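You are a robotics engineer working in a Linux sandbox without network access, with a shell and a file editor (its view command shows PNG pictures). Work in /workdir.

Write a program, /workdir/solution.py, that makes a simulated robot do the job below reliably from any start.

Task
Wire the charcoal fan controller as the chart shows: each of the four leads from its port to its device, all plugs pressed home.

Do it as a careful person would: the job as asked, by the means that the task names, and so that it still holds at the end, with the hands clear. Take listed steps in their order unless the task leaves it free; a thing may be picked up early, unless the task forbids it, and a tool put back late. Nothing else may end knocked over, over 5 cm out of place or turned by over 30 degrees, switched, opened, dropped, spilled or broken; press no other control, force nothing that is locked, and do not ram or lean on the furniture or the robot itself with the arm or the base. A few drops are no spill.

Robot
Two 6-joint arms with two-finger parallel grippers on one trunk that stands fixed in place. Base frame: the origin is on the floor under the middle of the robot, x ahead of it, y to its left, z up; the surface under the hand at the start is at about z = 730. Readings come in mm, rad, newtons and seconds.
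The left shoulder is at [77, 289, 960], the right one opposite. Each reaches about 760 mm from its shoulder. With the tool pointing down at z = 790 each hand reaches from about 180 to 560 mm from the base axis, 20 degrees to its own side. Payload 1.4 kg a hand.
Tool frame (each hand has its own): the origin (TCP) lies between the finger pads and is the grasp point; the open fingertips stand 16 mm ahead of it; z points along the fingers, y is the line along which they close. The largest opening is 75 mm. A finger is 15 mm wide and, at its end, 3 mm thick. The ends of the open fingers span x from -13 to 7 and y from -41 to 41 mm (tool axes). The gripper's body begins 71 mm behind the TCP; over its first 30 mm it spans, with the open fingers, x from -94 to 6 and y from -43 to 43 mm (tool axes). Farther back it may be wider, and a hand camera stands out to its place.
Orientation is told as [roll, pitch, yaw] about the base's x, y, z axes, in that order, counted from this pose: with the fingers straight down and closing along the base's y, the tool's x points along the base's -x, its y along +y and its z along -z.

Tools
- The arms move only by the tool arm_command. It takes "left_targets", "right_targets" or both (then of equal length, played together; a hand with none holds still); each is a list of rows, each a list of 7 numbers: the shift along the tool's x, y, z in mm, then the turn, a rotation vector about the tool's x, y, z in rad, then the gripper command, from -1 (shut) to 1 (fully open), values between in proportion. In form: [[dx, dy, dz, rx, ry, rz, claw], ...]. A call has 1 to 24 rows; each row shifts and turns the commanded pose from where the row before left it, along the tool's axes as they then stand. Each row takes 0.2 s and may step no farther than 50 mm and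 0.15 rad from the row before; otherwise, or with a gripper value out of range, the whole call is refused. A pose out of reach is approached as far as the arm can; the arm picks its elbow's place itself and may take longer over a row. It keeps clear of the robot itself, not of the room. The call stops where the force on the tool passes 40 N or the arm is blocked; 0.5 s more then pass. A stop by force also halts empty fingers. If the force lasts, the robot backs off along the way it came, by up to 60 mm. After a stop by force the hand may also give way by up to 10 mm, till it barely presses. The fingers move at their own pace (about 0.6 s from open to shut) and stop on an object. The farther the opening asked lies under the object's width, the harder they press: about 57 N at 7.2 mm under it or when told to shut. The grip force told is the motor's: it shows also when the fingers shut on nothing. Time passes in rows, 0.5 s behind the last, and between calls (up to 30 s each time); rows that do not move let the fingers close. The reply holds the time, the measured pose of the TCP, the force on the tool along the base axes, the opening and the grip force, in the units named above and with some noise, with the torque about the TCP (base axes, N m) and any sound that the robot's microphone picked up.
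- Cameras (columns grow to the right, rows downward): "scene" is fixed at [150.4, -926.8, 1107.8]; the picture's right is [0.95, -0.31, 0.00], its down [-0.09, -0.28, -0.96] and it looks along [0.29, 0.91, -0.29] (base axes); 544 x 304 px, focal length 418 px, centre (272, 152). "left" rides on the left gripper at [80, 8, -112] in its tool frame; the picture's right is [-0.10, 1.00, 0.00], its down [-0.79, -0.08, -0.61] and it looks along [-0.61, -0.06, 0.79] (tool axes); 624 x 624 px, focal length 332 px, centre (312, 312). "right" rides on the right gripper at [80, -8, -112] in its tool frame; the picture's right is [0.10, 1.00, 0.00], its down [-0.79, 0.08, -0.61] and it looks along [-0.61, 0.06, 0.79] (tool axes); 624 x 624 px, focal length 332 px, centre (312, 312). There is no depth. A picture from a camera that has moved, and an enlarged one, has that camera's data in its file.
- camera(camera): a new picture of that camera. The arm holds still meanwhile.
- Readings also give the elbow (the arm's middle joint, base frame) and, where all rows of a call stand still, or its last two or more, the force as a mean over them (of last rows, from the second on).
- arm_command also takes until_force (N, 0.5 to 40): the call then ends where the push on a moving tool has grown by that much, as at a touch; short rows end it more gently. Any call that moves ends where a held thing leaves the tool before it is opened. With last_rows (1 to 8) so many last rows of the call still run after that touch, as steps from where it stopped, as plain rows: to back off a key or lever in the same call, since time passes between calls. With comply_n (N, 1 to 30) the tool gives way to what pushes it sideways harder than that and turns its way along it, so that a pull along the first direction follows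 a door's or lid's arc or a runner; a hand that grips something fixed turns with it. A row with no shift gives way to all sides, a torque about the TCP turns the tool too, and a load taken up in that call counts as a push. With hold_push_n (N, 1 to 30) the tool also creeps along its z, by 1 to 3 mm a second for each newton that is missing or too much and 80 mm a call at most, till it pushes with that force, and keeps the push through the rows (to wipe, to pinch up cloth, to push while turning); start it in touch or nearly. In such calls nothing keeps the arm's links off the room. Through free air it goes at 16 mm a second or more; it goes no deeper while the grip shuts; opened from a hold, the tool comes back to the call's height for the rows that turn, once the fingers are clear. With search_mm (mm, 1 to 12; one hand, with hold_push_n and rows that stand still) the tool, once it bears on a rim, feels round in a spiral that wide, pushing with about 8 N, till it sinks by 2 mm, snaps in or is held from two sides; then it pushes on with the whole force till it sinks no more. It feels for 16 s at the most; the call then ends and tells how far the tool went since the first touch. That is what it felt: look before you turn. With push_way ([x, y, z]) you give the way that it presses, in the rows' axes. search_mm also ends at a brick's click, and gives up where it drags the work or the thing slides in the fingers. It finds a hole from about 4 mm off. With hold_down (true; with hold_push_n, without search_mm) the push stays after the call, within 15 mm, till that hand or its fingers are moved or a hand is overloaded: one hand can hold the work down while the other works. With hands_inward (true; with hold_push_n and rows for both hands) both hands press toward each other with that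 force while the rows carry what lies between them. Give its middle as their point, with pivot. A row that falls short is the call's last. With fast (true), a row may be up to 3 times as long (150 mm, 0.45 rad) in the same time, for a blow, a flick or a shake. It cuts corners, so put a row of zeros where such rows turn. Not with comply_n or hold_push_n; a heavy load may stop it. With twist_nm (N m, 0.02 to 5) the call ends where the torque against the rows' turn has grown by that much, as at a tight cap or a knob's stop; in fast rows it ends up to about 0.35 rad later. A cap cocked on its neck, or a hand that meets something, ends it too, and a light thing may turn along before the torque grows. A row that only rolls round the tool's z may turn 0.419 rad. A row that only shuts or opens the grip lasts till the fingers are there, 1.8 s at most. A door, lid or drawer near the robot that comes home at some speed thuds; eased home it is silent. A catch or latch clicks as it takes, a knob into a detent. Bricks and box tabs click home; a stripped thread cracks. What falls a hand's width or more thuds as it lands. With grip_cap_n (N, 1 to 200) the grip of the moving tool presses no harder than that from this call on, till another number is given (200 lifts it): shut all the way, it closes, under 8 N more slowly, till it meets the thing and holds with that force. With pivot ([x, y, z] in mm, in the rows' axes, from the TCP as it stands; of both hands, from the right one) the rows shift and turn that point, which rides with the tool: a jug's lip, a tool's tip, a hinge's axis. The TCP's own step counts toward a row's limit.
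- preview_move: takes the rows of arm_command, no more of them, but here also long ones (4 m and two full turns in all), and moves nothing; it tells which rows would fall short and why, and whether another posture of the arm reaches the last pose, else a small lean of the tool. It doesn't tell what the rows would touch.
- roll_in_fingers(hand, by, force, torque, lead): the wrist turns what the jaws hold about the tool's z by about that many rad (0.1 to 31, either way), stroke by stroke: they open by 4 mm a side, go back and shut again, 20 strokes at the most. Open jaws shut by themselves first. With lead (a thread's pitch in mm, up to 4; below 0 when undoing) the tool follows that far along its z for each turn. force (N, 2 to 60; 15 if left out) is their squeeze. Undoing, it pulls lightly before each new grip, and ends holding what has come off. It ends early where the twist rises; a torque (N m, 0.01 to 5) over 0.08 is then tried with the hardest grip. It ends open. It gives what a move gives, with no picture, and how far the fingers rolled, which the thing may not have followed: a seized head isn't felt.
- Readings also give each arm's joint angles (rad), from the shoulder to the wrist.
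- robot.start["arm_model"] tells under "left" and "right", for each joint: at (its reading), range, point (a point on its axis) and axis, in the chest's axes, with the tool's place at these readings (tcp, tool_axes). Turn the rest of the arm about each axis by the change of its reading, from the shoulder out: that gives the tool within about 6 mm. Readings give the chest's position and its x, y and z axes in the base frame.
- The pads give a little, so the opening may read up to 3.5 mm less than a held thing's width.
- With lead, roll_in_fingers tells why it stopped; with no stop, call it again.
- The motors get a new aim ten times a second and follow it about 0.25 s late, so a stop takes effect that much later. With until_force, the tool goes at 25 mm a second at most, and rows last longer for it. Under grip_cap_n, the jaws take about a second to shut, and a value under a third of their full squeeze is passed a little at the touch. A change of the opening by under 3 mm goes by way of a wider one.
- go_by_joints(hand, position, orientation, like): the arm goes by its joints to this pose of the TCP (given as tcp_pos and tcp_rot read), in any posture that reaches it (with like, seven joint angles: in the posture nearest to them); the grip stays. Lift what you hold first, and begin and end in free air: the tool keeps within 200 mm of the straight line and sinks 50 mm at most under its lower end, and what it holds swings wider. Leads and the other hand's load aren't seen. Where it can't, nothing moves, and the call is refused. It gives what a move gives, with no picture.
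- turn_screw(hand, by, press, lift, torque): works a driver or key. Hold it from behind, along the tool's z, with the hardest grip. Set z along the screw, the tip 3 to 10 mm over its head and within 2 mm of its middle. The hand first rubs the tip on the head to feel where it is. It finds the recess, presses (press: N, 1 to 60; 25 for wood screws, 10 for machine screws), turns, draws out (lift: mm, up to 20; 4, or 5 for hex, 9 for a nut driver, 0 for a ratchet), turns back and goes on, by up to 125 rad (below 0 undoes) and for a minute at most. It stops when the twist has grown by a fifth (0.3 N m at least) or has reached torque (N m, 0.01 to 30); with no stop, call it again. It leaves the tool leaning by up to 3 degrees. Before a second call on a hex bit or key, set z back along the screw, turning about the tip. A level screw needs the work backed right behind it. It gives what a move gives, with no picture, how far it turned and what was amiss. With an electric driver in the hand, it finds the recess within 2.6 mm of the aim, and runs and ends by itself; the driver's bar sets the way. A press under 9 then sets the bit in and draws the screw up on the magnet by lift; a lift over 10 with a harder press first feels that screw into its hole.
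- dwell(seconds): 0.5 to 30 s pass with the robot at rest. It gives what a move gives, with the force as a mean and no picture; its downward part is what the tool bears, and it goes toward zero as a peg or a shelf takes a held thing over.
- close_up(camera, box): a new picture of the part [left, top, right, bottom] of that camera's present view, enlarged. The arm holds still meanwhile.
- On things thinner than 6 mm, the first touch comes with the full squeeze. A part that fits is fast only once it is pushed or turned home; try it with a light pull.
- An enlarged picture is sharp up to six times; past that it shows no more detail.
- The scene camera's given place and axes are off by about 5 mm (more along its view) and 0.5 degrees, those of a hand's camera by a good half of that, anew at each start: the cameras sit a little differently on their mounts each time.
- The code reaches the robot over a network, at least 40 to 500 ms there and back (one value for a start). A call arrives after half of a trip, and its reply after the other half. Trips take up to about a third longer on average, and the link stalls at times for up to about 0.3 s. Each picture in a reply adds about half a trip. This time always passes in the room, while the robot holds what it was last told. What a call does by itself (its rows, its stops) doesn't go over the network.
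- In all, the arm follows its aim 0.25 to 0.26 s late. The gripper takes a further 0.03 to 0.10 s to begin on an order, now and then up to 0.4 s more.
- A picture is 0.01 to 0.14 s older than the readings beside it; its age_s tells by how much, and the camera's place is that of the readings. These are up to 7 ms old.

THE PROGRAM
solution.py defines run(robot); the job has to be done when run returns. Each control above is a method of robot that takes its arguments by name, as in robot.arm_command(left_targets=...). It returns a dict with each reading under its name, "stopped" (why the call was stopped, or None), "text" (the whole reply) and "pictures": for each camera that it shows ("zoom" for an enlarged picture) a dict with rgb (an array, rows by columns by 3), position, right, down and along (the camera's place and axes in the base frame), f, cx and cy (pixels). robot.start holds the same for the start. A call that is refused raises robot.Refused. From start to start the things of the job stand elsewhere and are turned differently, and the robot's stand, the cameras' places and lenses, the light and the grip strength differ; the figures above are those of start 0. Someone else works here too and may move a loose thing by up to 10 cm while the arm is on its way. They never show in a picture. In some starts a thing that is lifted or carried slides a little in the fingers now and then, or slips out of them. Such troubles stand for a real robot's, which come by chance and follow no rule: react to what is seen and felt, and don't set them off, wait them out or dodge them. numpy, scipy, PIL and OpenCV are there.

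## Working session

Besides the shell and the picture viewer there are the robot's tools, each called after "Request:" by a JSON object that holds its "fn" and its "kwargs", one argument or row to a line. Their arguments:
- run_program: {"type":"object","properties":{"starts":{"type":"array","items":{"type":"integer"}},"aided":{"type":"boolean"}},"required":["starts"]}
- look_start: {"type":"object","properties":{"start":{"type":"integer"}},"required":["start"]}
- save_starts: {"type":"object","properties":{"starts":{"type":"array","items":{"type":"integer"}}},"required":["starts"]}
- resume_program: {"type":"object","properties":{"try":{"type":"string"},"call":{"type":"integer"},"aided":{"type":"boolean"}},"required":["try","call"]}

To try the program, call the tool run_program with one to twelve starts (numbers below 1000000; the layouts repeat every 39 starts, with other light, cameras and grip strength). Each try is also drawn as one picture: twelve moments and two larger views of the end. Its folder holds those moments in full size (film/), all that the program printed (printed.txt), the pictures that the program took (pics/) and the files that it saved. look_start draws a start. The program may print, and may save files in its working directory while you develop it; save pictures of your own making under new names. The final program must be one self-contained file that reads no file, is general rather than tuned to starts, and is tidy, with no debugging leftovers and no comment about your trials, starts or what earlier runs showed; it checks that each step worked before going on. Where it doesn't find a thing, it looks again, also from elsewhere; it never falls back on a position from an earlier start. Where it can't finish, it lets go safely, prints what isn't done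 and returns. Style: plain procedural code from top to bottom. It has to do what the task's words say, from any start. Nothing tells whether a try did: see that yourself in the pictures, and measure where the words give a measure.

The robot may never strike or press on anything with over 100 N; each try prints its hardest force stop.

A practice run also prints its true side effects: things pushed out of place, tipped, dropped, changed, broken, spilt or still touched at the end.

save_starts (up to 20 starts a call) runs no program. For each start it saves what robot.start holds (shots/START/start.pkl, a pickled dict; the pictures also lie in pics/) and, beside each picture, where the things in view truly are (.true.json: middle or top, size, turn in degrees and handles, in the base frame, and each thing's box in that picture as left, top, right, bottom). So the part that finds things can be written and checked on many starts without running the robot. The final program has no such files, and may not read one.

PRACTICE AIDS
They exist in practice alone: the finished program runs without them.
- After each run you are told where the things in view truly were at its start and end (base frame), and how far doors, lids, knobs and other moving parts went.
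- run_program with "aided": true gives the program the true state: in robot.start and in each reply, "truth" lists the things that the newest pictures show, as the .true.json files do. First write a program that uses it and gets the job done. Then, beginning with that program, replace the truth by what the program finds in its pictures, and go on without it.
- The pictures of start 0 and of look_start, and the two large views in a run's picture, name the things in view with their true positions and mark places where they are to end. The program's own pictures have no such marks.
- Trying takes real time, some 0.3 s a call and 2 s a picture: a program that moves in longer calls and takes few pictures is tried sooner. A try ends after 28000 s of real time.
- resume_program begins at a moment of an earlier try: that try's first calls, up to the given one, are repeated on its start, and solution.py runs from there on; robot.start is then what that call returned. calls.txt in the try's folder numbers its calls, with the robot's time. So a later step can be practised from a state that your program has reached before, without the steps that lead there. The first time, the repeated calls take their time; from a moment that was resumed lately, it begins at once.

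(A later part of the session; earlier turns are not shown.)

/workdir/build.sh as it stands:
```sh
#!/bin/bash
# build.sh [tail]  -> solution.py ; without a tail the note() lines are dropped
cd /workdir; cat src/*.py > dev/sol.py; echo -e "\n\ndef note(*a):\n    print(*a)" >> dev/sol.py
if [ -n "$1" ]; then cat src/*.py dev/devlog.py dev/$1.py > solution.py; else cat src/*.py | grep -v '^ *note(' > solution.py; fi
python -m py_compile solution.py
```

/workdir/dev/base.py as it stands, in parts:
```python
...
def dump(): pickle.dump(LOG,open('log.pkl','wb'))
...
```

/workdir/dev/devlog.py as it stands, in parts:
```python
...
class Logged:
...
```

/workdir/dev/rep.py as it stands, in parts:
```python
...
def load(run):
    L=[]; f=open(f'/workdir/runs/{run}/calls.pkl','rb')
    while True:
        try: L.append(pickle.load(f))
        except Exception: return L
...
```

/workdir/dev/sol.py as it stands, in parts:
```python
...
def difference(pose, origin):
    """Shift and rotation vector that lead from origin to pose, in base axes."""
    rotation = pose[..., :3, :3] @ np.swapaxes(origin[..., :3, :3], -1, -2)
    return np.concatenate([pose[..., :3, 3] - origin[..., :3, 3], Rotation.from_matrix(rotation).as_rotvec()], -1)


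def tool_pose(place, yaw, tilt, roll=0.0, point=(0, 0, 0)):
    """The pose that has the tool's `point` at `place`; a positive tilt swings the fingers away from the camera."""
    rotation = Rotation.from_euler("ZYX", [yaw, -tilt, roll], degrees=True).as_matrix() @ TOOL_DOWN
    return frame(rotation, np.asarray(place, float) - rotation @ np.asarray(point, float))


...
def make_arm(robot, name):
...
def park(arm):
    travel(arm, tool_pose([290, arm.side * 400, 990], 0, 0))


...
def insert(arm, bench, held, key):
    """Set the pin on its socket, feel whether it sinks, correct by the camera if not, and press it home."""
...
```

```bash
cd /workdir && cat src/h_plug.py src/i_job.py; cat dev/devlog.py dev/y1.py dev/rep.py
```

```text
# ---------------------------------------------------------------- turning a plug upright and seating it

def leaning(colour, lean, rear):
    """A plug in the tool's frame that points straight down when the tool is tilted by `lean`."""
    return SimpleNamespace(colour=colour, rear=np.array(rear, float),
                           axis=np.array([np.sin(np.radians(lean)), 0, np.cos(np.radians(lean))]))


def lean_of(held):
    return np.degrees(np.arctan2(held.axis[0], held.axis[2]))


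def upright_pose(held, place, yaw):
    """The pose that has the held plug pointing straight down with its tip at `place`."""
    axes = tool_pose(place, yaw, lean_of(held))[:3, :3]
    axes = turn(np.cross(axes @ held.axis, -UP)) @ axes
    return frame(axes, place - axes @ tip_of(held))


def swivel_path(arm, bench, held, lean):
    """A wall of the controller, the way into it, and poses that swing the held plug round its pin till it lies flat."""
    near, _, _, half = CONTROLLER_BOX
    length = BODY_LENGTH + PIN_LENGTH[held.colour]
    for ahead, aside in ((58, half), (near, 60), (-5, half)):
        wall = apply(bench.pose, [ahead, arm.side * aside, CONTROLLER_HEIGHT])
        inward = bench.ahead if ahead == near else -arm.side * bench.left
        for first in np.minimum([50, 60], lean - lean_of(held) + 10):
            poses = []
            for part in np.linspace(1, 0, 9):
                sin, cos = np.sin(np.radians(first * part)), np.cos(np.radians(first * part))
                rear = wall - inward * max(2 + length * sin, PLUG_RADIUS + 22 * sin) + UP * (19 + length * (cos - 1) + 3 * part)
                poses.append(tool_pose(rear, bearing(inward), lean + (lean_of(held) + first - lean) * part, point=held.rear))
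            if all(hand_fits(arm, bench, pose, 12, controller=False) for pose in poses[::4] + [shifted(poses[0], UP * 50)]):
                return wall, inward, poses
    return None


def look_in_hand(arm, held, spread):
    return sight_held(shoot_at(arm, apply(where(arm), middle_of(held)), 140), held, spread)


def swivel(arm, bench, held, lean):
    """Push the loosely held plug against the controller's side, so that it swings round to `lean`, and measure it."""
    path = swivel_path(arm, bench, held, lean)
    if path is None:
        raise Trouble("no side of the controller is in reach")
    wall, inward, poses = path
    travel(arm, shifted(poses[0], UP * 8 - inward * 10), 30)
    settle(arm, shifted(poses[0], -inward * 8), 1.5, tries=2)
    set_grip(arm, 0, 3)
    note("grip", arm.reply[arm.name + "_finger_force"], on_bench(bench, wall), round(lean_of(held)), lean)
    step_to(arm, shifted(poses[0], inward * 4), 6)
    send(arm, [aim_for(arm, pose, inward * 1.5, held.rear) for pose in poses], 6)
    swung = leaning(held.colour, lean - 8, (-3, 0, 6))
    for push in np.arange(2.1, 7, 0.6):
        gap = (wall - apply(where(arm), held.rear)) @ inward
        seen = look_in_hand(arm, swung, 24) if gap < PLUG_RADIUS + 6 else None
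        note("push", round(push, 1), round(gap, 1), seen and (seen.rear, round(lean_of(seen), 1), round(seen.score, 2)))
        if gap < PLUG_RADIUS - 3 or (lean_of(seen) > lean - 4 if seen else gap < PLUG_RADIUS + 1):
            break
        send(arm, [aim_for(arm, poses[-1], inward * push, held.rear)], 6)
    set_grip(arm, 0)
    for back, up in ((20, 8), (60, 50), (100, 90)):
        move(arm, drawn_in(arm, shifted(poses[-1], UP * up - inward * back)), step=20)
        seen = look_in_hand(arm, leaning(held.colour, lean, swung.rear), 24)
        note("held", seen and (seen.rear, round(lean_of(seen), 1), round(seen.score, 2)))
        if seen and seen.score > 0.7 and lean - 12 < lean_of(seen) < 52:
            return seen
    raise Trouble("the plug did not swing round")


def socket_yaws(arm, bench, held, socket):
    """The hand's headings from which the held plug can be put into this socket, the best first."""
    yaws = bearing(bench.ahead) + arm.side * np.array([0, -25, 25, -50, 50, -75])
    return [yaw for yaw in yaws if hand_fits(arm, bench, upright_pose(held, socket - UP * 12, yaw), 20, 3)
            and reachable(arm, upright_pose(held, socket + UP * 40, yaw))]


def look_at_pin(arm, held, socket):
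    """The view, the held plug, measured anew if it shows well, and the socket or None."""
    view = shoot_at(arm, (socket + apply(where(arm), held.rear)) / 2, 170)
    seen = sight_held(view, held, 15)
    return view, seen if seen and seen.score > 0.75 else held, sight_socket(view, socket)


def press(arm, held, pose, *forces):
    """Push down along the plug that stands at this pose, with each force in turn. Returns its tip's height."""
    tip = tip_of(held)
    for force in forces:
        sunk = apply(pose, tip)[2] - apply(where(arm), tip)[2]
        if not send(arm, [aim_for(arm, shifted(pose, -UP * sunk), -UP * force, tip)], 8):
            raise Trouble("the arm was stopped: " + arm.reply["stopped"])
    return apply(where(arm), tip)[2]


def drive_home(arm, held, pose):
    """Press the plug in until it snaps, and try it with a light pull. Returns whether it holds."""
    arm.heard = ""
    for force in (17, 21, 25, 29, 33):
        press(arm, held, pose, force)
        if "snap" in arm.heard:
            break
    home = press(arm, held, pose, 2)
    holds = "snap" in arm.heard and press(arm, held, pose, -4) < home + 4 and "pop" not in arm.heard
    note("home", force, arm.heard, holds, round(home - apply(pose, tip_of(held))[2], 1))
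    press(arm, held, pose, *((0,) if holds else (-10, -18)))
    return holds


def insert(arm, bench, held, key):
    """Set the pin on its socket, feel whether it sinks, correct by the camera if not, and press it home."""
    for yaw in socket_yaws(arm, bench, held, bench.sockets[key]):
        travel(arm, upright_pose(held, bench.sockets[key] + UP * 22, yaw), 30)
        _, held, goal = look_at_pin(arm, held, bench.sockets[key])
        note("hover", round(yaw), None if goal is None else goal - bench.sockets[key])
        if goal is not None:
            break
    else:
        raise Trouble("the socket cannot be seen or reached")
    settle(arm, upright_pose(held, goal + UP * 6, yaw), 1.0, tip_of(held), 2)
    _, held, seen = look_at_pin(arm, held, goal)
    socket = goal = goal if seen is None else seen
    for attempt in range(12):
        if attempt % 2 == 0:
            settle(arm, upright_pose(held, goal + UP * 3.5, yaw), 0.6, tip_of(held))
        step_to(arm, upright_pose(held, goal - UP * 2, yaw), 4, -UP * 2 * (attempt % 2), tip_of(held))
        pose = where(arm)
        depth = press(arm, held, pose, 4, 12) - goal[2]
        note("peck", attempt, (apply(pose, tip_of(held)) - goal) @ np.array([level(yaw), level(yaw + 90), UP]).T, round(depth, 1), held.rear, round(lean_of(held), 1))
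        if depth < -4.8:
            if drive_home(arm, held, pose):
                return
            raise Trouble("the plug did not snap in")
        press(arm, held, pose, 3)
        view, held, seen = look_at_pin(arm, held, socket)
        socket, tip = socket if seen is None else seen, apply(view.tool, tip_of(held))
        goal = at_height(view, project(view, socket), tip[2])
        note("  miss", (tip - goal) @ np.array([level(yaw), level(yaw + 90), UP]).T, round(tip[2] - socket[2], 1), seen is not None)
        if np.linalg.norm(goal - socket) > 7:
            goal = socket
    raise Trouble("the pin did not find the hole")


def let_go(arm):
    """Open the fingers a little and draw them back from what they held."""
    set_grip(arm, 24)
    here = where(arm)
    move(arm, shifted(here, -here[:3, 2] * 35), shifted(here, UP * 60 - here[:3, 2] * 60), step=15)


# ---------------------------------------------------------------- the job

def plan_grip(arm, bench, key):
    """The lean that the plug needs to reach this socket, and the tilts at which it may be taken for that."""
    for lean in (28, 34, 40):
        if len(socket_yaws(arm, bench, leaning(key[0], lean - 4, (-2, 0, 7)), bench.sockets[key])) > (lean < 40):
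            break
    tilts = [tilt for tilt in (15, 22, 29, 35)
             if swivel_path(arm, bench, leaning(key[0], tilt - 92, grip_point(tilt, PLUG_RADIUS)), lean)]
    if not tilts:
        raise Trouble("no side of the controller is in reach")
    return lean, tilts


def connect(arm, bench, key):
    """Put a plug of the socket's colour into the socket, beginning again after any trouble."""
    for attempt in range(4):
        held = None
        try:
            lean, tilts = plan_grip(arm, bench, key)
            note("==", key, attempt, lean, tilts)
            held = take_plug(arm, bench, key[0], tilts, attempt == 2)
            held.__dict__.update(vars(swivel(arm, bench, held, lean)))
            insert(arm, bench, held, key)
            bench.seated.add(key)
            let_go(arm)
            return
        except (Trouble, arm.robot.Refused) as trouble:
            print("%s %s: %s" % (*key, trouble))
            recover(arm, bench, held if key not in bench.seated else None)
        if key in bench.seated:
            return


def recover(arm, bench, held):
    """Set down what the hand holds and draw it clear."""
    try:
        if held and arm.opening > 8:
            put_down(arm, bench, held)
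        let_go(arm)
    except (Trouble, arm.robot.Refused):
        set_grip(arm, 24)
        send(arm, [shifted(forward(arm, arm.q), UP * 60)], 15)


def run(robot):
    arms = [make_arm(robot, name) for name in ("left", "right")]
    for arm in arms:
        park(arm)
    bench = make_bench(calibrate(arms))
    note("bench", bench.pose[:3, 3], round(bearing(bench.ahead), 1))
    aside = {key: on_bench(bench, socket)[1] for key, socket in bench.sockets.items()}
    arms.sort(key=lambda arm: -np.linalg.norm(bench.pose[:3, 3] - arm.point[0]))
    for _ in range(2):
        for end in ("device", "port"):
            for arm in arms:
                keys = [(colour, end) for colour in COLOURS
                        if aside[colour, "device"] * arm.side > 0 and (colour, end) not in bench.seated]
                for key in sorted(keys, key=lambda key: aside[key] * arm.side * (1 if end == "port" else -1)):
                    connect(arm, bench, key)
                if keys:
                    park(arm)
    print("not done:", sorted(set(bench.sockets) - bench.seated))


# ======== dev
import pickle, time, os, sys
np.set_printoptions(precision=1, suppress=True, linewidth=200)
class Logged:
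    def __init__(s, r):
        s.r = r; s.start = r.start; s.Refused = r.Refused; s.log = [('start', {}, r.start)]; s.truth = r.start.get('truth', []); s.f = open('calls.pkl', 'wb'); pickle.dump(s.log[0], s.f); s.n = 0
    def __getattr__(s, name):
        def f(**kw):
            r = getattr(s.r, name)(**kw); s.n += 1
            if r.get('truth'): s.truth = r['truth']
            keep = r if name in ('camera', 'close_up') else {k: v for k, v in r.items() if k != 'pictures'}
            pickle.dump((name, kw, keep), s.f); s.f.flush()
            return r
        return f
def tplugs(robot, colour):
    return [(np.array(t['centre']), t['yaw'] + 90, t['tilt']) for t in robot.truth if t['name'] == colour + ' plug']
_run = run; _R = [None]; _F = open('notes.txt', 'w')
def note(*a):
    print(_R[0].n, *a, file=_F); _F.flush()
_mb = make_bench
def make_bench(s):
    b = _mb(s); _R.append(b); return b
def run(robot):
    robot = _R[0] = Logged(robot); t0 = time.time(); _run(robot); note('real', round(time.time() - t0))
import pickle,numpy as np,cv2,sys,os
from sol import *
np.set_printoptions(precision=1,suppress=True,linewidth=200)
def load(run):
    L=[]; f=open(f'/workdir/runs/{run}/calls.pkl','rb')
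    while True:
        try: L.append(pickle.load(f))
        except Exception: return L
class Replay:
    def __init__(s,run): s.L=load(run); s.start=s.L[0][2]; s.i=0; s.Refused=RuntimeError; s.truth=s.start.get('truth',[])
    def __getattr__(s,name):
        def f(**kw):
            s.i+=1; n,k,r=s.L[s.i]; assert n==name,(n,name,s.i)
            if r.get('truth'): s.truth=r['truth']
            return r
        return f
def sheet(ims,cols,size,name='t',labels=None):
    out=[]
    for k,im in enumerate(ims):
        im=np.clip(im,0,255).astype(np.uint8)
        if im.ndim==2: im=np.dstack([im]*3)
        s=size/max(im.shape[:2]); im=cv2.resize(im[:,:,::-1],None,fx=s,fy=s,interpolation=cv2.INTER_AREA if s<1 else cv2.INTER_CUBIC)
        cv2.putText(im,str(labels[k] if labels else k),(4,16),0,.55,(255,0,255),1); out.append(im)
    H=max(i.shape[0] for i in out);W=max(i.shape[1] for i in out)
    out=[cv2.copyMakeBorder(i,0,H-i.shape[0],0,W-i.shape[1],0) for i in out]
    while len(out)%cols: out.append(out[0]*0)
    cv2.imwrite(f'/workdir/view/{name}.png',np.vstack([np.hstack(out[i:i+cols]) for i in range(0,len(out),cols)]))
def pics(run): return [(i,list(r['pictures'].values())[0]['rgb']) for i,(n,k,r) in enumerate(load(run)) if n in('camera','close_up')]
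```

```bash
cd /workdir/runs && ls; cat 021_start1/notes.txt | cut -c1-150 | head -230; cat 021_start1/printed.txt
```

```text
003_start0
004_start0
005_start0
006_start0
007_start0
008_start0
009_start0
010_start0
011_start0
012_start0
013_start0
014_start0
015_start0
015_start1
016_start0
016_start7
016_start9
017_start0
017_start1
017_start12
017_start25
018_start0
019_start0
020_start0
021_start0
021_start1
021_start25
021_start35
34 bench [290.2 -76.3 727. ] -0.1
34 == ('black', 'device') 0 28 [15, 22, 29, 35]
36 survey black [(0.73, array([295.8, 359.3]), 24), (0.68, array([316.9, 315.8]), 24)]
38 survey black []
40 survey black [(0.95, array([319.5, 314.4]), 24)]
40 fetch [259.6 286.7   1.8] 26 20 54.0 to [180.  270.    6.3]
47 pinched 2.6
54 survey black [(0.85, array([201.9, 274.2]), 8), (0.78, array([230.3, 337.2]), 8)]
56 room 15.75 tilt 15 [204.4 271.5   3.8]
63 down [1.3 0.  1.1] 0.92 -1.6
70 grip 7.3 [58. 83. 36.] -75 28
72 push 2.1 15.2 None
73 push 2.7 14.0 None
75 push 3.3 11.4 (array([-3.3,  0. ,  6.8]), np.float64(16.1), np.float64(1.03))
77 push 3.9 9.4 (array([-2.9,  0.1,  5.7]), np.float64(21.0), np.float64(0.81))
79 push 4.5 7.2 (array([-3.3,  0.1,  5.8]), np.float64(28.1), np.float64(0.82))
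82 held (array([-3.6,  0.1,  6.2]), np.float64(29.0), np.float64(0.89))
84 hover 0 [ 1.2  1.7 -1.5]
94 peck 0 [-0.9 -0.7 -1.7] -5.3 [-3.5  0.1  6.2] 28.3
97 home 17 snap True -8.0
100 == ('blue', 'device') 0 28 [15, 22, 29, 35]
102 survey blue [(0.97, array([247.3, 258.9]), 16), (0.92, array([232.3, 306.9]), 16)]
104 room 44.25 tilt 15 [251.1 256.9   5.5]
110 down [ 1.4  0.7 -0.5] 1.0 -1.1
117 grip 6.7 [58. 83. 36.] -74 28
120 push 2.1 11.1 (array([-2. ,  0.3,  5.3]), np.float64(23.4), np.float64(0.58))
122 push 2.7 10.4 (array([-2.2,  0.3,  5.5]), np.float64(24.6), np.float64(0.63))
125 held (array([-4. ,  0.2,  8. ]), np.float64(27.4), np.float64(0.57))
127 held (array([-3.1,  0.2,  6.8]), np.float64(25.8), np.float64(0.68))
129 held (array([-3.4,  0.2,  7.2]), np.float64(26.3), np.float64(0.92))
131 hover 0 [-1.2 -0.6  0.8]
139 peck 0 [ 1.5 -1.5  1.8] -5.5 [-4.1  0.1  7.6] 28.9
142 home 17 snap True -11.2
146 == ('yellow', 'device') 0 28 [15, 22, 29, 35]
148 survey yellow [(0.82, array([ 227.3, -244.8]), 8), (0.81, array([ 224.2, -196.8]), 8)]
150 room 37.5 tilt 15 [ 226.4 -197.     6.6]
156 down [ 1.7  0.7 -1.9] 0.96 -1.3
162 grip 6.3 [ 58. -83.  36.] -74 28
165 push 2.1 10.9 (array([-0.5,  0.1,  2.6]), np.float64(19.1), np.float64(1.0))
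167 push 2.7 8.8 (array([-1.5,  0.2,  2.6]), np.float64(26.7), np.float64(0.92))
170 held (array([-2.1,  0.2,  3.1]), np.float64(28.6), np.float64(0.94))
172 hover 0 [ 0.4 -1.5 -1. ]
181 peck 0 [2.1 0.2 2.6] 2.2 [-2.3  0.2  2.7] 30.1
183   miss [ 3.9 -0.5  0. ] 1.1 True
186 peck 1 [3.9 0.2 0.7] -0.0 [-4.1  0.5  5.1] 33.8
188   miss [ 3.6 -0.5  0. ] 1.3 True
194 peck 2 [ 0.9 -0.9 -1.5] -7.7 [-4.3  0.5  5.5] 34.4
197 home 17 snap True -11.6
200 == ('red', 'device') 0 28 [15, 22, 29, 35]
202 survey red [(0.9, array([ 139. , -341.8]), -8), (0.87, array([ 120.5, -380.3]), -24)]
204 room 36.75 tilt 15 [ 140.1 -341.6    5.2]
210 down [ 1.6 -0.1 -1.5] 1.0 -0.9
217 grip 6.5 [ 58. -83.  36.] -75 28
220 push 2.1 10.2 (array([-7.7,  1.4, 12.8]), np.float64(30.8), np.float64(0.7))
223 held (array([-3.6,  0.5,  5.2]), np.float64(26.8), np.float64(0.82))
225 hover 0 [ 0.4  0.5 -0.9]
232 peck 0 [1. 0. 1.] 0.2 [-3.5  0.5  5.2] 26.7
234   miss [1.3 2.1 0. ] 0.7 True
237 peck 1 [1.7 1.4 0.2] -7.8 [-3.4  0.5  5. ] 26.5
240 home 17 snap True -13.5
244 == ('blue', 'port') 0 28 [15, 22, 29, 35]
246 survey blue [(0.88, array([228.4, 303.7]), 24)]
248 room 19.5 tilt 15 [231.2 306.9   5.3]
254 down [ 4.2  1.6 -1.3] 1.0 -1.4
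260 down [-0.9 -1.7  0.6] 1.0 -1.7
267 grip 7.1 [58. 83. 36.] -75 28
270 push 2.1 10.2 (array([-3.7,  0.3,  7.5]), np.float64(25.3), np.float64(1.03))
273 held (array([-5.5,  0.1, 10. ]), np.float64(28.0), np.float64(1.0))
275 hover 0 [ 0.2 -0.9  0.1]
285 peck 0 [ 0.8  1.1 -0.7] -0.7 [-5.4  0.1 10. ] 27.8
287   miss [18.2 -4.3  0. ] 9.5 True
290 peck 1 [  9.2 -10.2  15.4] 20.6 [-5.3  0.1  9.9] 28.0
292   miss [ 52.2 -13.4   0. ] 33.2 True
299 peck 2 [ 1.  -0.9  0.1] -3.3 [-5.3  0.1 11. ] 26.0
301   miss [-3.1  0.2  0. ] -2.2 True
304 peck 3 [ 7.8 -7.4 16.5] 7.1 [-5.5  0.1 10.2] 28.8
306   miss [21.9 -6.8  0. ] 8.4 True
313 peck 4 [ 2.4 -5.2  7.9] -0.5 [-5.5  0.1 10.1] 28.4
315   miss [ 8.2 -7.7  0. ] 4.5 True
318 peck 5 [ 3.5 -5.7  7.9] -0.6 [-5.4  0.1 10. ] 28.2
320   miss [ 13.2 -11.1   0. ] 7.1 True
327 peck 6 [ 0.4 -1.9  0.8] -0.7 [-5.4  0.1 10. ] 28.2
329   miss [ 26.6 -10.3   0. ] 15.5 True
332 peck 7 [  9.2 -10.7  17.9] 26.6 [-5.4  0.1 10. ] 28.4
334   miss [ 51.6 -14.5   0. ] 40.8 True
341 peck 8 [ 1.  -1.6  1.7] -1.9 [-5.3  0.3 10.4] 27.1
343   miss [-0.9  0.   0. ] -0.5 True
346 peck 9 [ 7.8 -8.8 19.6] 13.9 [-5.4  0.1 10. ] 27.9
348   miss [27.5 -9.1  0. ] 18.0 True
355 peck 10 [ 3.7 -0.4  0.9] -2.3 [-5.3  0.1  9.9] 27.5
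357   miss [-0.6  0.   0. ] -0.2 True
360 peck 11 [ 8.  -7.4 16.7] 11.6 [-5.1  0.1  9.5] 28.0
362   miss [ 33.1 -11.4   0. ] 19.7 True
365 == ('blue', 'port') 1 28 [15, 22, 29, 35]
367 survey blue [(0.81, array([231.6, 176.7]), -96)]
367 fetch [108.1 241.3   1.8] -1 20 144.0 to [180.  270.    6.3]
376 pinched 2.3
383 survey blue [(0.82, array([225.9, 171.9]), -104)]
383 fetch [170.3 242.8   1.8] -21 30 91.5 to [100.  345.    6.3]
392 pinched 0.9
393 fetch [160.8 246.5   1.8] -21 30 100.5 to [140.  320.    6.3]
395 fetch [151.7 250.    1.8] -20 20 109.5 to [140.  320.    6.3]
397 fetch [ 26.1 247.5   1.8] 30 10 120.0 to [ 60.  245.    6.3]
406 pinched 2.9
413 survey blue [(0.84, array([226.8, 169.3]), -88)]
413 fetch [ 97.8 259.    1.8] -2 10 147.0 to [180.  295.    6.3]
423 pinched 2.3
428 == ('blue', 'port') 2 28 [15, 22, 29, 35]
430 survey blue []
432 survey blue []
435 == ('blue', 'port') 3 28 [15, 22, 29, 35]
437 survey blue [(0.86, array([110.2, 310.2]), -64)]
439 not seen
439 fetch [ 61.6 324.    1.8] 15 10 46.5 to [140.  395.    6.3]
441 fetch [ 71.5 326.    1.8] 9 10 36.0 to [180.  420.    6.3]
443 fetch [ 82.7 326.9   1.8] 0 10 25.5 to [140.  420.    6.3]
453 pinched 0.0
454 fetch [ 63.6 324.4   1.8] 13 10 120.0 to [140.  245.    6.3]
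456 fetch [ 73.1 326.3   1.8] 9 10 120.0 to [140.  245.    6.3]
458 fetch [ 53.9 321.6   1.8] 18 10 120.0 to [140.  245.    6.3]
462 survey blue []
464 survey blue []
466 survey blue []
468 survey blue []
470 survey blue []
472 survey blue []
474 survey blue []
476 survey blue []
478 survey blue []
480 survey blue []
482 survey blue []
484 survey blue []
486 survey blue []
488 survey blue []
490 survey blue []
492 survey blue []
494 survey blue []
496 survey blue []
498 survey blue []
500 survey blue []
502 survey blue []
504 survey blue []
506 survey blue []
508 survey blue []
511 == ('black', 'port') 0 28 [15, 22, 29, 35]
513 survey black []
515 survey black [(0.83, array([ 31.2, 291.1]), 176)]
515 fetch [ 75.9 261.8   1.8] -55 10 45.0 to [100.  270.    6.3]
524 pinched 0.0
525 fetch [ 81.5 252.9   1.8] -61 10 54.0 to [100.  270.    6.3]
534 pinched 0.0
535 fetch [ 68.3 271.3   1.8] -47 10 34.5 to [100.  270.    6.3]
537 fetch [ 59.6 268.2   1.8] -65 10 120.0 to [140.  295.    6.3]
539 fetch [ 63.3 258.8   1.8] -72 10 120.0 to [140.  295.    6.3]
541 fetch [ 66.1 248.9   1.8] -78 10 120.0 to [140.  295.    6.3]
543 fetch [-47.8 243.9   1.8] -107 10 120.0 to [100.  270.    6.3]
545 fetch [-50.9 233.9   1.8] -108 10 120.0 to [100.  270.    6.3]
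547 fetch [ 47.4 287.3   1.8] -28 10 120.0 to [100.  270.    6.3]
551 survey black []
553 survey black [(0.75, array([ 23. , 275.5]), 160), (0.69, array([142.1,  31.7]), 120)]
553 fetch [ 39.4 269.    1.8] -39 10 120.0 to [140.  295.    6.3]
562 pinched 2.6
569 survey black [(0.78, array([ 40.5, 271.5]), 168)]
569 fetch [ 84.2 203.2   1.8] 36 30 94.5 to [140.  295.    6.3]
578 pinched 0.0
579 fetch [100.2 240.3   1.8] -79 20 61.5 to [140.  295.    6.3]
581 fetch [ 78.8 198.9   1.8] 39 20 103.5 to [140.  295.    6.3]
590 pinched 0.0
591 fetch [ 59.1 267.6   1.8] -6 10 120.0 to [140.  295.    6.3]
600 pinched 0.0
601 fetch [ 68.1 266.2   1.8] -13 10 120.0 to [140.  295.    6.3]
610 pinched 2.3
617 survey black [(0.87, array([ 32.6, 287.9]), -136)]
617 fetch [ 69.2 221.3   1.8] 51 10 105.0 to [140.  295.    6.3]
626 pinched 2.3
633 survey black [(0.79, array([ 61.7, 303.3]), 176)]
633 fetch [ 48.3 198.6   1.8] -73 10 121.5 to [140.  320.    6.3]
635 fetch [ 44.8 207.9   1.8] -66 10 112.5 to [140.  320.    6.3]
637 fetch [ 42.5 218.    1.8] -88 10 106.5 to [140.  320.    6.3]
639 fetch [ 90.5 283.1   1.8] -87 10 120.0 to [140.  320.    6.3]
648 pinched 2.3
657 == ('black', 'port') 1 28 [15, 22, 29, 35]
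659 survey black [(0.73, array([133.1,  68.2]), -104)]
661 survey black []
663 survey black []
665 survey black []
667 survey black []
669 survey black []
669 fetch [ 24.9 172.1   1.8] -8 10 120.0 to [140.  295.    6.3]
673 survey black []
675 survey black []
677 survey black []
679 survey black []
681 survey black []
683 survey black []
685 survey black []
687 survey black []
689 survey black []
691 survey black []
693 survey black []
695 survey black []
697 survey black []
699 survey black []
701 survey black []
703 survey black []
705 survey black []
707 survey black []
709 survey black []
711 survey black []
713 survey black []
715 survey black []
717 survey black []
719 survey black []
722 == ('black', 'port') 2 28 [15, 22, 29, 35]
724 survey black []
726 survey black []
728 survey black []
730 survey black []
732 survey black []
734 survey black []
736 survey black []
738 survey black []
740 survey black []
742 survey black []
744 survey black []
746 survey black []
748 survey black []
750 survey black []
752 survey black []
754 survey black []
blue port: the pin did not find the hole
blue port: the arm was stopped: stopped in row 9 (left hand): the arm was blocked (hand on something outside); the commanded pose is now the measured one
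blue port: the arm was stopped: stopped in row 2 (left hand): the force on the tool passed its limit at 40 N (the readings are from after the stop); the commanded pose is now the measured one
blue port: no plug could be taken
black port: no plug could be taken
black port: no plug could be taken
black port: no plug could be taken
black port: no plug could be taken
red port: the pin did not find the hole
red port: the plug did not swing round
red port: the arm was stopped: stopped in row 7 (right hand): the force on the tool passed its limit at 40 N (the readings are from after the stop); the commanded pose is now the measured one
red port: the arm was stopped: stopped in row 4 (right hand): the force on the tool passed its limit at 48 N (the readings are from after the stop); the commanded pose is now the measured one
yellow port: the arm was stopped: stopped in row 15 (right hand): the force on the tool passed its limit at 40 N (the readings are from after the stop); the commanded pose is now the measured one
yellow port: the arm was stopped: stopped in row 13 (right hand): the force on the tool passed its limit at 47 N (the readings are from after the stop); the commanded pose is now the measured one
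yellow port: no plug could be taken
yellow port: no plug could be taken
blue port: no plug could be taken
blue port: no plug could be taken
blue port: no plug could be taken
blue port: no plug could be taken
black port: no plug could be taken
black port: no plug could be taken
black port: no plug could be taken
black port: no plug could be taken
red port: no plug could be taken
red port: no plug could be taken
red port: no plug could be taken
red port: no plug could be taken
yellow port: no plug could be taken
yellow port: no plug could be taken
yellow port: no plug could be taken
yellow port: no plug could be taken
not done: [('black', 'port'), ('blue', 'port'), ('red', 'port'), ('yellow', 'port')]
```

View /workdir/runs/021_start1/film.png

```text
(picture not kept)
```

```bash
cd /workdir/dev && cat > t12.py <<'E'
from rep import *
import sys
run=sys.argv[1]; a,b=int(sys.argv[2]),int(sys.argv[3])
L=load(run)
for i in range(a,b):
    n,k,r=L[i]
    if n!='arm_command': print(i,n); continue
    h='left' if 'left_targets' in k else 'right'
    rows=np.array(k[h+'_targets'])
    print(i,h,len(rows),'sum',rows[:,:3].sum(0),np.round(np.degrees(rows[:,3:6].sum(0)),1),'pos',np.array(r[h+'_tcp_pos']),np.degrees(r[h+'_tcp_rot']),'F',np.array(r[h+'_wrist_force']),'q',np.round(r[h+'_joint angles'],2).tolist())
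    t=r['text']
    extra=[l for l in t.split('\n') if not any(l.startswith(p) for p in ('time','left_','right_','chest'))]
    if extra: print('     ',' | '.join(extra)[:400])
E
python t12.py 021_start1 273 306; python - <<'E'
import sys; sys.path.insert(0,'/workdir/dev')
from rep import *
L=load('021_start1'); print(L[286][2]['text'])
E
```

```text
273 close_up
274 left 18 sum [ -87.2 -146.9    4.4] [-44.7   2.8 -78.4] pos [ 288.2 -120.4  836.1] [  5.6 -24.   -5.7] F [ 0.9 -0.4  1. ] q [1.14, 0.87, 0.0, 1.15, 0.99, 1.98, 1.03]
      left joints allow a turn about the tool's z of: [3.142, -0.873]
275 close_up
276 left 2 sum [10.9 -1.6 20.8] [-0.7  0.3  0.1] pos [ 286.7 -119.2  811.9] [  6.3 -23.7  -5.6] F [ 1.1 -0.1  0.8] q [1.14, 0.9, 0.0, 1.19, 0.94, 1.98, 1.04]
      left joints allow a turn about the tool's z of: [2.443, -0.873]
277 left 1 sum [-4.8 -0.4 -1.4] [ 0.  -0.2  0.6] pos [ 287.4 -118.2  808.6] [  7.1 -23.4  -6.2] F [-1.2  3.4 -1. ] q [1.14, 0.92, 0.0, 1.17, 0.95, 1.98, 1.03]
      left joints allow a turn about the tool's z of: [3.142, -0.873]
278 close_up
279 left 1 sum [-5.6 -3.9 -4.7] [ 1.3 -0.7 -1.3] pos [ 290.2 -121.4  809.5] [  6.2 -23.9  -5.6] F [ 1.7 -4.  -0.8] q [1.14, 0.92, 0.0, 1.17, 0.93, 1.98, 1.04]
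      left joints allow a turn about the tool's z of: [3.142, -0.873]
280 left 1 sum [6.2 4.2 1.1] [-1.   0.5  1.1] pos [ 287.9 -120.4  806.6] [  6.4 -23.8  -5.9] F [0.  1.1 0.4] q [1.14, 0.92, 0.0, 1.18, 0.92, 1.98, 1.04]
      left joints allow a turn about the tool's z of: [2.618, -0.873]
281 left 1 sum [-7.  -1.4 -1.2] [ 0.3 -0.3 -0.7] pos [ 291.2 -120.6  812. ] [  6.6 -23.9  -5.6] F [-0.2  0.7  0.9] q [1.14, 0.92, 0.0, 1.16, 0.95, 1.99, 1.04]
      left joints allow a turn about the tool's z of: [3.142, -0.873]
282 left 1 sum [ 4.8 -2.  -2.1] [0.9 0.3 0.4] pos [ 288.8 -121.9  810.2] [  6.3 -24.   -5.9] F [ 0.7 -1.7 -0.2] q [1.14, 0.92, 0.0, 1.17, 0.94, 1.99, 1.04]
      left joints allow a turn about the tool's z of: [3.142, -0.873]
283 left 5 sum [ 5.5  4.9 17.9] [-1.6  0.7 -0.2] pos [ 289.8 -119.4  804.9] [  6.5 -23.9  -5.6] F [-0.5  0.1  1.4] q [1.14, 0.92, 0.0, 1.19, 0.92, 1.99, 1.04]
      left joints allow a turn about the tool's z of: [2.618, 0.0]
284 left 2 sum [7.3 3.1 2.5] [-0.7  1.3  0.5] pos [ 289.7 -119.4  804.9] [  6.5 -23.9  -5.6] F [-0.1  0.8  2.1] q [1.14, 0.92, 0.0, 1.19, 0.92, 1.99, 1.04]
      left hand out of reach, approached as far as the arm can: row 1 (row 1: the arm would meet the robot's body; short by 4.0 mm and 0.017 rad) | left joints allow a turn about the tool's z of: [2.618, 0.0]
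285 left 5 sum [22.8  9.5 21.8] [-2.7  3.7  1.5] pos [ 289.7 -119.4  804.9] [  6.5 -23.9  -5.6] F [ 0.  -0.3  1.2] q [1.14, 0.92, 0.0, 1.19, 0.92, 1.99, 1.04]
      left hand out of reach, approached as far as the arm can: row 1 (row 1: the arm would meet the robot's body; short by 7.0 mm and 0.017 rad) | left joints allow a turn about the tool's z of: [2.618, 0.0]
286 left 5 sum [-25.5 -10.3 -25. ] [ 3.  -4.2 -1.7] pos [ 294.9 -123.5  814.7] [  5.5 -25.8  -5.2] F [-0.7 -0.1 -1.6] q [1.14, 0.9, 0.0, 1.19, 0.91, 2.01, 1.04]
      left joints allow a turn about the tool's z of: [3.142, -0.873]
287 close_up
288 left 1 sum [ 1.4 -2.8  0.6] [0.  0.  0.6] pos [ 297.1 -129.1  819.8] [  4.7 -26.6  -5.2] F [-0.9  1.6 -1.3] q [1.14, 0.9, 0.0, 1.17, 0.91, 2.01, 1.03]
      left joints allow a turn about the tool's z of: [3.142, -0.873]
289 left 2 sum [-10.7  -2.5  -8.6] [ 1.  -1.9 -0.8] pos [ 302.6 -132.7  828.1] [  3.7 -28.2  -4.6] F [-0.1 -1.2 -1.7] q [1.14, 0.89, 0.0, 1.16, 0.9, 2.03, 1.03]
      left joints allow a turn about the tool's z of: [3.142, -0.873]
290 left 4 sum [22.2 12.5 13.7] [-3.2  4.3  2. ] pos [ 296.  -123.9  825.5] [  5.9 -26.1  -5.9] F [-0.8  2.3 -0.1] q [1.14, 0.89, 0.0, 1.16, 0.94, 2.01, 1.03]
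      left joints allow a turn about the tool's z of: [3.142, -0.873]
291 left 5 sum [-27.2 -12.9 -21.8] [ 3.5 -4.8 -2.3] pos [ 302.8 -131.8  837. ] [  3.8 -28.6  -4.8] F [ 0.8 -2.3 -0.5] q [1.14, 0.87, 0.0, 1.15, 0.92, 2.04, 1.03]
      left joints allow a turn about the tool's z of: [3.142, -0.873]
292 close_up
293 left 1 sum [5.6 3.4 5.3] [-0.9  3.6 -0.3] pos [ 301.1 -133.4  841. ] [  3.1 -26.7  -4.3] F [-0.6  2.2 -1.7] q [1.13, 0.88, 0.0, 1.12, 0.96, 2.0, 1.03]
      left joints allow a turn about the tool's z of: [3.142, -0.873]
294 left 2 sum [17.8 10.2 16.7] [-2.5  3.2  1.2] pos [ 298.3 -127.5  829.2] [  4.4 -24.6  -4.6] F [-1.4  3.1  0.2] q [1.13, 0.9, 0.0, 1.12, 0.96, 1.98, 1.03]
      left joints allow a turn about the tool's z of: [3.142, -0.873]
295 left 1 sum [12.5  1.2  6.6] [-0.9  1.4  1.3] pos [ 291.1 -123.   816.5] [  5.9 -22.6  -5.6] F [-0.7  0.2  0.2] q [1.13, 0.92, 0.0, 1.13, 0.98, 1.96, 1.03]
      left joints allow a turn about the tool's z of: [3.142, -0.873]
296 left 1 sum [0.9 2.1 3.3] [-0.4  0.4 -0.2] pos [ 291.2 -121.6  813.7] [  6.4 -22.4  -5.6] F [-0.6  1.5 -0.2] q [1.13, 0.93, 0.0, 1.13, 0.98, 1.96, 1.03]
      left joints allow a turn about the tool's z of: [3.142, -0.873]
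297 left 2 sum [ 2.8 -3.   6.2] [ 0.5 -0.1  0.2] pos [ 289.9 -121.3  807.5] [  6.5 -22.2  -5.7] F [-0.9  1.3  0.8] q [1.13, 0.94, 0.0, 1.14, 0.96, 1.96, 1.03]
      left joints allow a turn about the tool's z of: [3.142, -0.873]
298 left 1 sum [2.8 3.4 3.4] [-0.9  0.9  0.4] pos [ 290.6 -119.6  805.6] [  6.9 -22.   -5.8] F [-1.8  3.6  1.1] q [1.13, 0.94, 0.0, 1.13, 0.97, 1.96, 1.03]
      left joints allow a turn about the tool's z of: [2.618, -0.873]
299 left 5 sum [20.8  8.7 24.8] [-2.7  3.6  1.2] pos [ 290.2 -119.8  804.4] [  7.1 -21.9  -5.8] F [-0.8  2.8  3.7] q [1.13, 0.95, 0.0, 1.13, 0.97, 1.96, 1.03]
      left hand out of reach, approached as far as the arm can: row 2 (row 2: the arm would meet the robot's body; short by 7.0 mm and 0.017 rad) | left joints allow a turn about the tool's z of: [2.618, 0.0]
300 left 5 sum [-22.1  -9.9 -24.8] [ 3.1 -4.  -1.3] pos [ 289.1 -121.1  804.9] [  6.8 -22.   -6. ] F [-1.5  4.1 -1.4] q [1.13, 0.94, 0.0, 1.13, 0.96, 1.96, 1.03]
      left joints allow a turn about the tool's z of: [3.142, -0.873]
301 close_up
302 left 2 sum [-3.9 -1.8 -4.1] [ 0.7 -3.8 -0.5] pos [ 297.5 -127.3  819.2] [  5.1 -26.8  -5.4] F [ 0.9 -1.3 -0.3] q [1.14, 0.9, 0.0, 1.17, 0.91, 2.02, 1.03]
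      left joints allow a turn about the tool's z of: [3.142, -0.873]
303 left 1 sum [-4.7  0.2 -3.4] [ 0.  -0.   0.3] pos [ 298.2 -127.4  821.1] [  5.  -26.9  -5.6] F [ 1.6 -2.9 -0.4] q [1.14, 0.9, 0.0, 1.17, 0.91, 2.02, 1.02]
      left joints allow a turn about the tool's z of: [3.142, -0.873]
304 left 5 sum [24.  11.7 20.4] [-3.1  4.4  1.8] pos [ 292.  -119.1  811.4] [  7.  -24.5  -6.4] F [-0.8  1.7  0.7] q [1.14, 0.91, 0.0, 1.17, 0.94, 2.0, 1.03]
      left joints allow a turn about the tool's z of: [2.618, -0.873]
305 left 4 sum [-23.8 -13.9 -15.1] [ 3.5 -4.9 -2. ] pos [ 298.3 -126.4  812.8] [  5.6 -26.9  -5.8] F [-0.7  0.3 -1.4] q [1.14, 0.91, 0.0, 1.18, 0.89, 2.02, 1.02]
      left joints allow a turn about the tool's z of: [3.142, -1.047]
time: 383.1
left_tcp_pos: [294.9, -123.5, 814.7]
left_tcp_rot: [0.096, -0.451, -0.091]
left_wrist_force: [-0.7, -0.1, -1.6]
left_torque: [0.0, 0.03, 0.03]
left_opening: 10.7
left_finger_force: 52.2
left_joint angles: [1.138, 0.899, 0.0, 1.187, 0.908, 2.007, 1.037]
left_elbow: [155.0, 94.2, 1124.1]
right_tcp_pos: [289.5, -394.1, 996.8]
right_tcp_rot: [0.042, 0.042, 0.023]
right_wrist_force: [-0.3, 0.3, -1.4]
right_torque: [0.01, 0.01, -0.03]
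right_opening: 23.8
right_finger_force: 0.1
right_joint angles: [-0.342, 0.113, 0.0, 1.649, 1.433, 1.546, -0.365]
right_elbow: [107.2, -317.1, 1221.9]
left joints allow a turn about the tool's z of: [3.142, -0.873]
chest position: [0.1, 0.1, 960.0]
chest axes: [[1.0, 0.0, 0.0], [0.0, 1.0, 0.0], [0.0, 0.0, 1.0]]
```

```bash
cd /workdir && cat > dev/y2.py <<'E'
def rows_to(arm, aims):
    rows=[]; last=arm.aim
    for aim in aims:
        gap=difference(aim,last); rows.append([*(gap[:3]@last[:3,:3]).tolist(),*(gap[3:]@last[:3,:3]).tolist(),1.0]); last=aim
    return rows
def run(robot):
    robot=Logged(robot)
    arms=[make_arm(robot,n) for n in ('left','right')]
    for a in arms: park(a)
    arm=arms[0]; out=[]
    for y in (-140,-20,100,250):
      for x in (200,230,260,290,320):
        for yaw in (0,-30,-60,-90):
          for tilt in (15,28,40):
            r=robot.preview_move(left_targets=rows_to(arm,[tool_pose([330,y,950],yaw,tilt),tool_pose([x,y,950],yaw,tilt),tool_pose([x,y,700],yaw,tilt)]))
            out.append((x,y,yaw,tilt,{k:v for k,v in r.items() if k!='pictures'}))
    pickle.dump(out,open('prev.pkl','wb'))
    print(out[0]); print(out[-1]); print(out[40])
E
./build.sh y2
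```

```text
(no output)
```

Request:
{"fn": "run_program", "kwargs": {
  "starts": [0],
  "aided": true
}}

```text
start 0: the program ran to its end; ended at 26 s after 242 calls; force stops 0; side effects: none; picture: runs/022_start0/film.png
truly, at the start (base frame, mm): red lead middle [381.0, -383.0, 732.0]; red plug middle [531.0, -392.0, 736.0], turned -103.0 degrees; red plug middle [520.0, -439.0, 736.0], turned -103.0 degrees; black lead middle [347.0, 397.0, 732.0]; black plug middle [498.0, 410.0, 736.0], turned -117.0 degrees; black plug middle [476.0, 367.0, 736.0], turned -117.0 degrees; yellow lead middle [408.0, -264.0, 732.0]; yellow plug middle [532.0, -176.0, 736.0], turned -82.0 degrees; yellow plug middle [538.0, -224.0, 736.0], turned -82.0 degrees; blue lead middle [380.0, 288.0, 732.0]; blue plug middle [524.0, 323.0, 736.0], turned -86.0 degrees; blue plug middle [527.0, 275.0, 736.0], turned -86.0 degrees; wiring chart middle [702.0, -148.0, 863.0], turned -92.0 degrees
truly, at the end (base frame, mm): red lead middle [381.0, -383.0, 732.0]; red plug middle [531.0, -392.0, 736.0], turned -103.0 degrees; red plug middle [520.0, -439.0, 736.0], turned -103.0 degrees; black lead middle [347.0, 397.0, 732.0]; black plug middle [498.0, 410.0, 736.0], turned -117.0 degrees; black plug middle [476.0, 367.0, 736.0], turned -117.0 degrees; yellow lead middle [408.0, -264.0, 732.0]; yellow plug middle [532.0, -176.0, 736.0], turned -82.0 degrees; yellow plug middle [538.0, -224.0, 736.0], turned -82.0 degrees; blue lead middle [380.0, 288.0, 732.0]; blue plug middle [524.0, 323.0, 736.0], turned -86.0 degrees; blue plug middle [527.0, 275.0, 736.0], turned -86.0 degrees; table caddy middle [392.0, 705.0, 761.0], turned -90.0 degrees
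centre': [392.0, 705.0, 761.0], 'size': [208.0, 424.0, 47.0], 'yaw': -90.0, 'tilt': 0, 'foot_top_z': [738.0, 785.0]}]})
(290, -140, -30, 28, {'stopped': None, 'text': "left hand would fall short: row 3 (row 3: the arm would meet the robot's body; short by 99.0 mm and 0.0 rad; another posture of the arm reaches the last pose)", 'left hand would fall short': "row 3 (row 3: the arm would meet the robot's body; short by 99.0 mm and 0.0 rad; another posture of the arm reaches the last pose)", 'truth': [{'name': 'red lead', 'centre': [381.0, -383.0, 732.0], 'corners': [[498.0, -434.0, 736.0], [508.0, -387.0, 736.0], [281.0, -340.0, 732.0], [272.0, -379.0, 732.0]], 'top_z': 736.0}, {'name': 'red plug', 'centre': [531.0, -392.0, 736.0], 'size': [12.0, 12.0, 50.0], 'yaw': -103.0, 'tilt': 90, 'foot_top_z': [730.0, 743.0]}, {'name': 'red plug', 'centre': [520.0, -439.0, 736.0], 'size': [12.0, 12.0, 50.0], 'yaw': -103.0, 'tilt': 90, 'foot_top_z': [730.0, 743.0]}, {'name': 'black lead', 'centre': [347.0, 397.0, 732.0], 'corners': [[241.0, 370.0, 732.0], [458.0, 376.0, 736.0], [480.0, 419.0, 736.0], [240.0, 406.0, 732.0]], 'top_z': 736.0}, {'name': 'black plug', 'centre': [498.0, 410.0, 736.0], 'size': [12.0, 12.0, 46.0], 'yaw': -117.0, 'tilt': 90, 'foot_top_z': [730.0, 743.0]}, {'name': 'black plug', 'centre': [476.0, 367.0, 736.0], 'size': [12.0, 12.0, 46.0], 'yaw': -117.0, 'tilt': 90, 'foot_top_z': [730.0, 742.0]}, {'name': 'yellow lead', 'centre': [408.0, -264.0, 732.0], 'corners': [[319.0, -327.0, 732.0], [516.0, -227.0, 736.0], [509.0, -179.0, 736.0], [306.0, -298.0, 732.0]], 'top_z': 736.0}, {'name': 'yellow plug', 'centre': [532.0, -176.0, 736.0], 'size': [12.0, 12.0, 50.0], 'yaw': -82.0, 'tilt': 90, 'foot_top_z': [730.0, 743.0]}, {'name': 'yellow plug', 'centre': [538.0, -224.0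, 736.0], 'size': [12.0, 12.0, 50.0], 'yaw': -82.0, 'tilt': 90, 'foot_top_z': [730.0, 743.0]}, {'name': 'blue lead', 'centre': [380.0, 288.0, 732.0], 'corners': [[277.0, 262.0, 732.0], [507.0, 274.0, 736.0], [503.0, 322.0, 736.0], [276.0, 303.0, 732.0]], 'top_z': 736.0}, {'name': 'blue plug', 'centre': [524.0, 323.0, 736.0], 'size': [12.0, 12.0, 46.0], 'yaw': -86.0, 'tilt': 90, 'foot_top_z': [730.0, 743.0]}, {'name': 'blue plug', 'centre': [527.0, 275.0, 736.0], 'size': [12.0, 12.0, 46.0], 'yaw': -86.0, 'tilt': 90, 'foot_top_z': [730.0, 742.0]}, {'name': 'table caddy', 'centre': [392.0, 705.0, 761.0], 'size': [208.0, 424.0, 47.0], 'yaw': -90.0, 'tilt': 0, 'foot_top_z': [738.0, 785.0]}]})
```

```bash
cd /workdir && python - <<'E'
import pickle,re,collections
out=pickle.load(open('runs/022_start0/prev.pkl','rb'))
T=collections.OrderedDict()
for x,y,yaw,tilt,r in out:
    t=r['text']; m=re.search(r'\(row (\d): (.*?); short by ([\d.]+) mm and ([\d.]+)',t)
    if not m: s='  -  '
    else:
        why=m.group(2); c='B' if 'body' in why else 'L' if 'limit' in why or 'range' in why else why[:12]
        s='%d%s%d'%(int(m.group(1)),c,700+float(m.group(3)))
    T.setdefault((y,yaw,tilt),[]).append(s)
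print('x = 200,230,260,290,320')
for k in sorted(T): print(k,' '.join('%-7s'%s for s in T[k]))
print(set(re.sub(r'[\d.]+','N',r['text']) for *_,r in out))
E
```

```text
x = 200,230,260,290,320
(-140, -90, 15) 1joint 4 at i724 1joint 4 at i724 1joint 4 at i724 1joint 4 at i724 1joint 4 at i724
(-140, -90, 28) 3B876     -       -       -       -    
(-140, -90, 40) 3B877     -       -       -       -    
(-140, -60, 15) 1joint 4 at i720 1joint 4 at i720 1joint 4 at i720 1joint 4 at i720 1joint 4 at i720
(-140, -60, 28) 3B870   3B818     -       -       -    
(-140, -60, 40) 3B867   3B835     -       -       -    
(-140, -30, 15) 1joint 4 at i723 1joint 4 at i723 1joint 4 at i723 1joint 4 at i723 1joint 4 at i723
(-140, -30, 28) 3B846   3B808   3B808   3B799     -    
(-140, -30, 40) 3B850   3B835   3B835   3B833     -    
(-140, 0, 15) 1joint 4 at i738 1joint 4 at i738 1joint 4 at i738 1joint 4 at i738 1joint 4 at i738
(-140, 0, 28) 3B808   3B808   3B808   3B808     -    
(-140, 0, 40) 3B836   3B836   3B835   3B836   3B831  
(-20, -90, 15) 3B877     -       -       -       -    
(-20, -90, 28) 3B876     -       -       -       -    
(-20, -90, 40) 3B877     -       -       -       -    
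(-20, -60, 15) 3B874     -       -       -       -    
(-20, -60, 28) 3B869   3B817     -       -       -    
(-20, -60, 40) 3B867   3B836     -       -       -    
(-20, -30, 15) 3B837   3B780   3B780     -       -    
(-20, -30, 28) 3B845   3B808   3B808   3B798     -    
(-20, -30, 40) 3B850   3B836   3B836   3B834     -    
(-20, 0, 15) 3B780   3B780   3B780   3B769     -    
(-20, 0, 28) 3B808   3B808   3B808   3B808     -    
(-20, 0, 40) 3B836   3B836   3B836   3B837   3B831  
(100, -90, 15) 3B877     -       -       -       -    
(100, -90, 28) 3B876     -       -       -       -    
(100, -90, 40) 3B877     -       -       -       -    
(100, -60, 15) 3B873   3B753     -       -       -    
(100, -60, 28) 3B869   3B817     -       -       -    
(100, -60, 40) 3B867   3B836     -       -       -    
(100, -30, 15) 3B834   3B781   3B780     -       -    
(100, -30, 28) 3B845   3B809   3B809   3B800     -    
(100, -30, 40) 3B850   3B837   3B837   3B834     -    
(100, 0, 15) 3B781   3B781   3B780   3B770     -    
(100, 0, 28) 3B809   3B809   3B809   3B809     -    
(100, 0, 40) 3B837   3B837   3B837   3B838   3B831  
(250, -90, 15) 3B877     -       -       -       -    
(250, -90, 28) 3B876     -       -       -       -    
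(250, -90, 40) 3B877     -       -       -       -    
(250, -60, 15) 3B873   3B765     -       -       -    
(250, -60, 28) 3B869   3B817     -       -       -    
(250, -60, 40) 3B867   3B836     -       -       -    
(250, -30, 15) 3B941   3B885   3B781     -       -    
(250, -30, 28) 2B721   3B935   3B809   3B800     -    
(250, -30, 40) 2B745   2B714   3B838   3B834     -    
(250, 0, 15) 3B930   3B907   3B782   3B770     -    
(250, 0, 28) 2B725   3B947   3B917   3B809     -    
(250, 0, 40) 2B771   2B740   2B712   3B838   3B832  
{'left hand would fall short: row N, N (row N: joint N at its end (N is at the shoulder); short by N mm and N rad; another posture of the arm reaches the last pose)', 'left hand would fall short: row N, N (row N: joint N at its end (N is at the shoulder); short by N mm and N rad; no clear posture reaches the last pose from here)', "left hand would fall short: row N (row N: the arm would meet the robot's body; short by N mm and N rad; no clear posture reaches the last pose from here; it does with the tool turned by [-N, N, -N] rad about the base axes)", 'left hand would fall short: row N, N, N (row N: joint N at its end (N is at the shoulder); short by N mm and N rad; no clear posture reaches the last pose from here; it does with the tool turned by [-N, N, -N] rad about the base axes)', "left hand would fall short: row N (row N: the arm would meet the robot's body; short by N mm and N rad; no clear posture reaches the last pose from here)", "left hand would fall short: row N (row N: the arm would meet the robot's body; short by N mm and N rad; another posture of the arm reaches the last pose)", "left hand would fall short: row N, N (row N: the arm would meet the robot's body; short by N mm and N rad; no clear posture reaches the last pose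 from here)", 'left hand would fall short: row N, N (row N: joint N at its end (N is at the shoulder); short by N mm and N rad; no clear posture reaches the last pose from here; it does with the tool turned by [N, N, -N] rad about the base axes)', 'left hand would fall short: row N (row N: joint N at its end (N is at the shoulder); short by N mm and N rad; another posture of the arm reaches the last pose)', "left hand would fall short: row N, N (row N: the arm would meet the robot's body; short by N mm and N rad; no clear posture reaches the last pose from here; it does with the tool turned by [-N, N, -N] rad about the base axes)", 'left hand would fall short: row N, N (row N: joint N at its end (N is at the shoulder); short by N mm and N rad; no clear posture reaches the last pose from here; it does with the tool turned by [-N, N, -N] rad about the base axes)', 'every row is in reach', "left hand would fall short: row N (row N: the arm would meet the robot's body; short by N mm and N rad; no clear posture reaches the last pose from here; it does with the tool turned by [N, -N, N] rad about the base axes)", "left hand would fall short: row N (row N: the arm would meet the robot's body; short by N mm and N rad; no clear posture reaches the last pose from here; it does with the tool turned by [N, N, N] rad about the base axes)", 'left hand would fall short: row N, N, N (row N: joint N at its end (N is at the shoulder); short by N mm and N rad; no clear posture reaches the last pose from here)', "left hand would fall short: row N (row N: the arm would meet the robot's body; short by N mm and N rad; no clear posture reaches the last pose from here; it does with the tool turned by [N, N, -N] rad about the base axes)", 'left hand would fall short: row N, N, N (row N: joint N at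 its end (N is at the shoulder); short by N mm and N rad; no clear posture reaches the last pose from here; it does with the tool turned by [N, -N, N] rad about the base axes)'}
```

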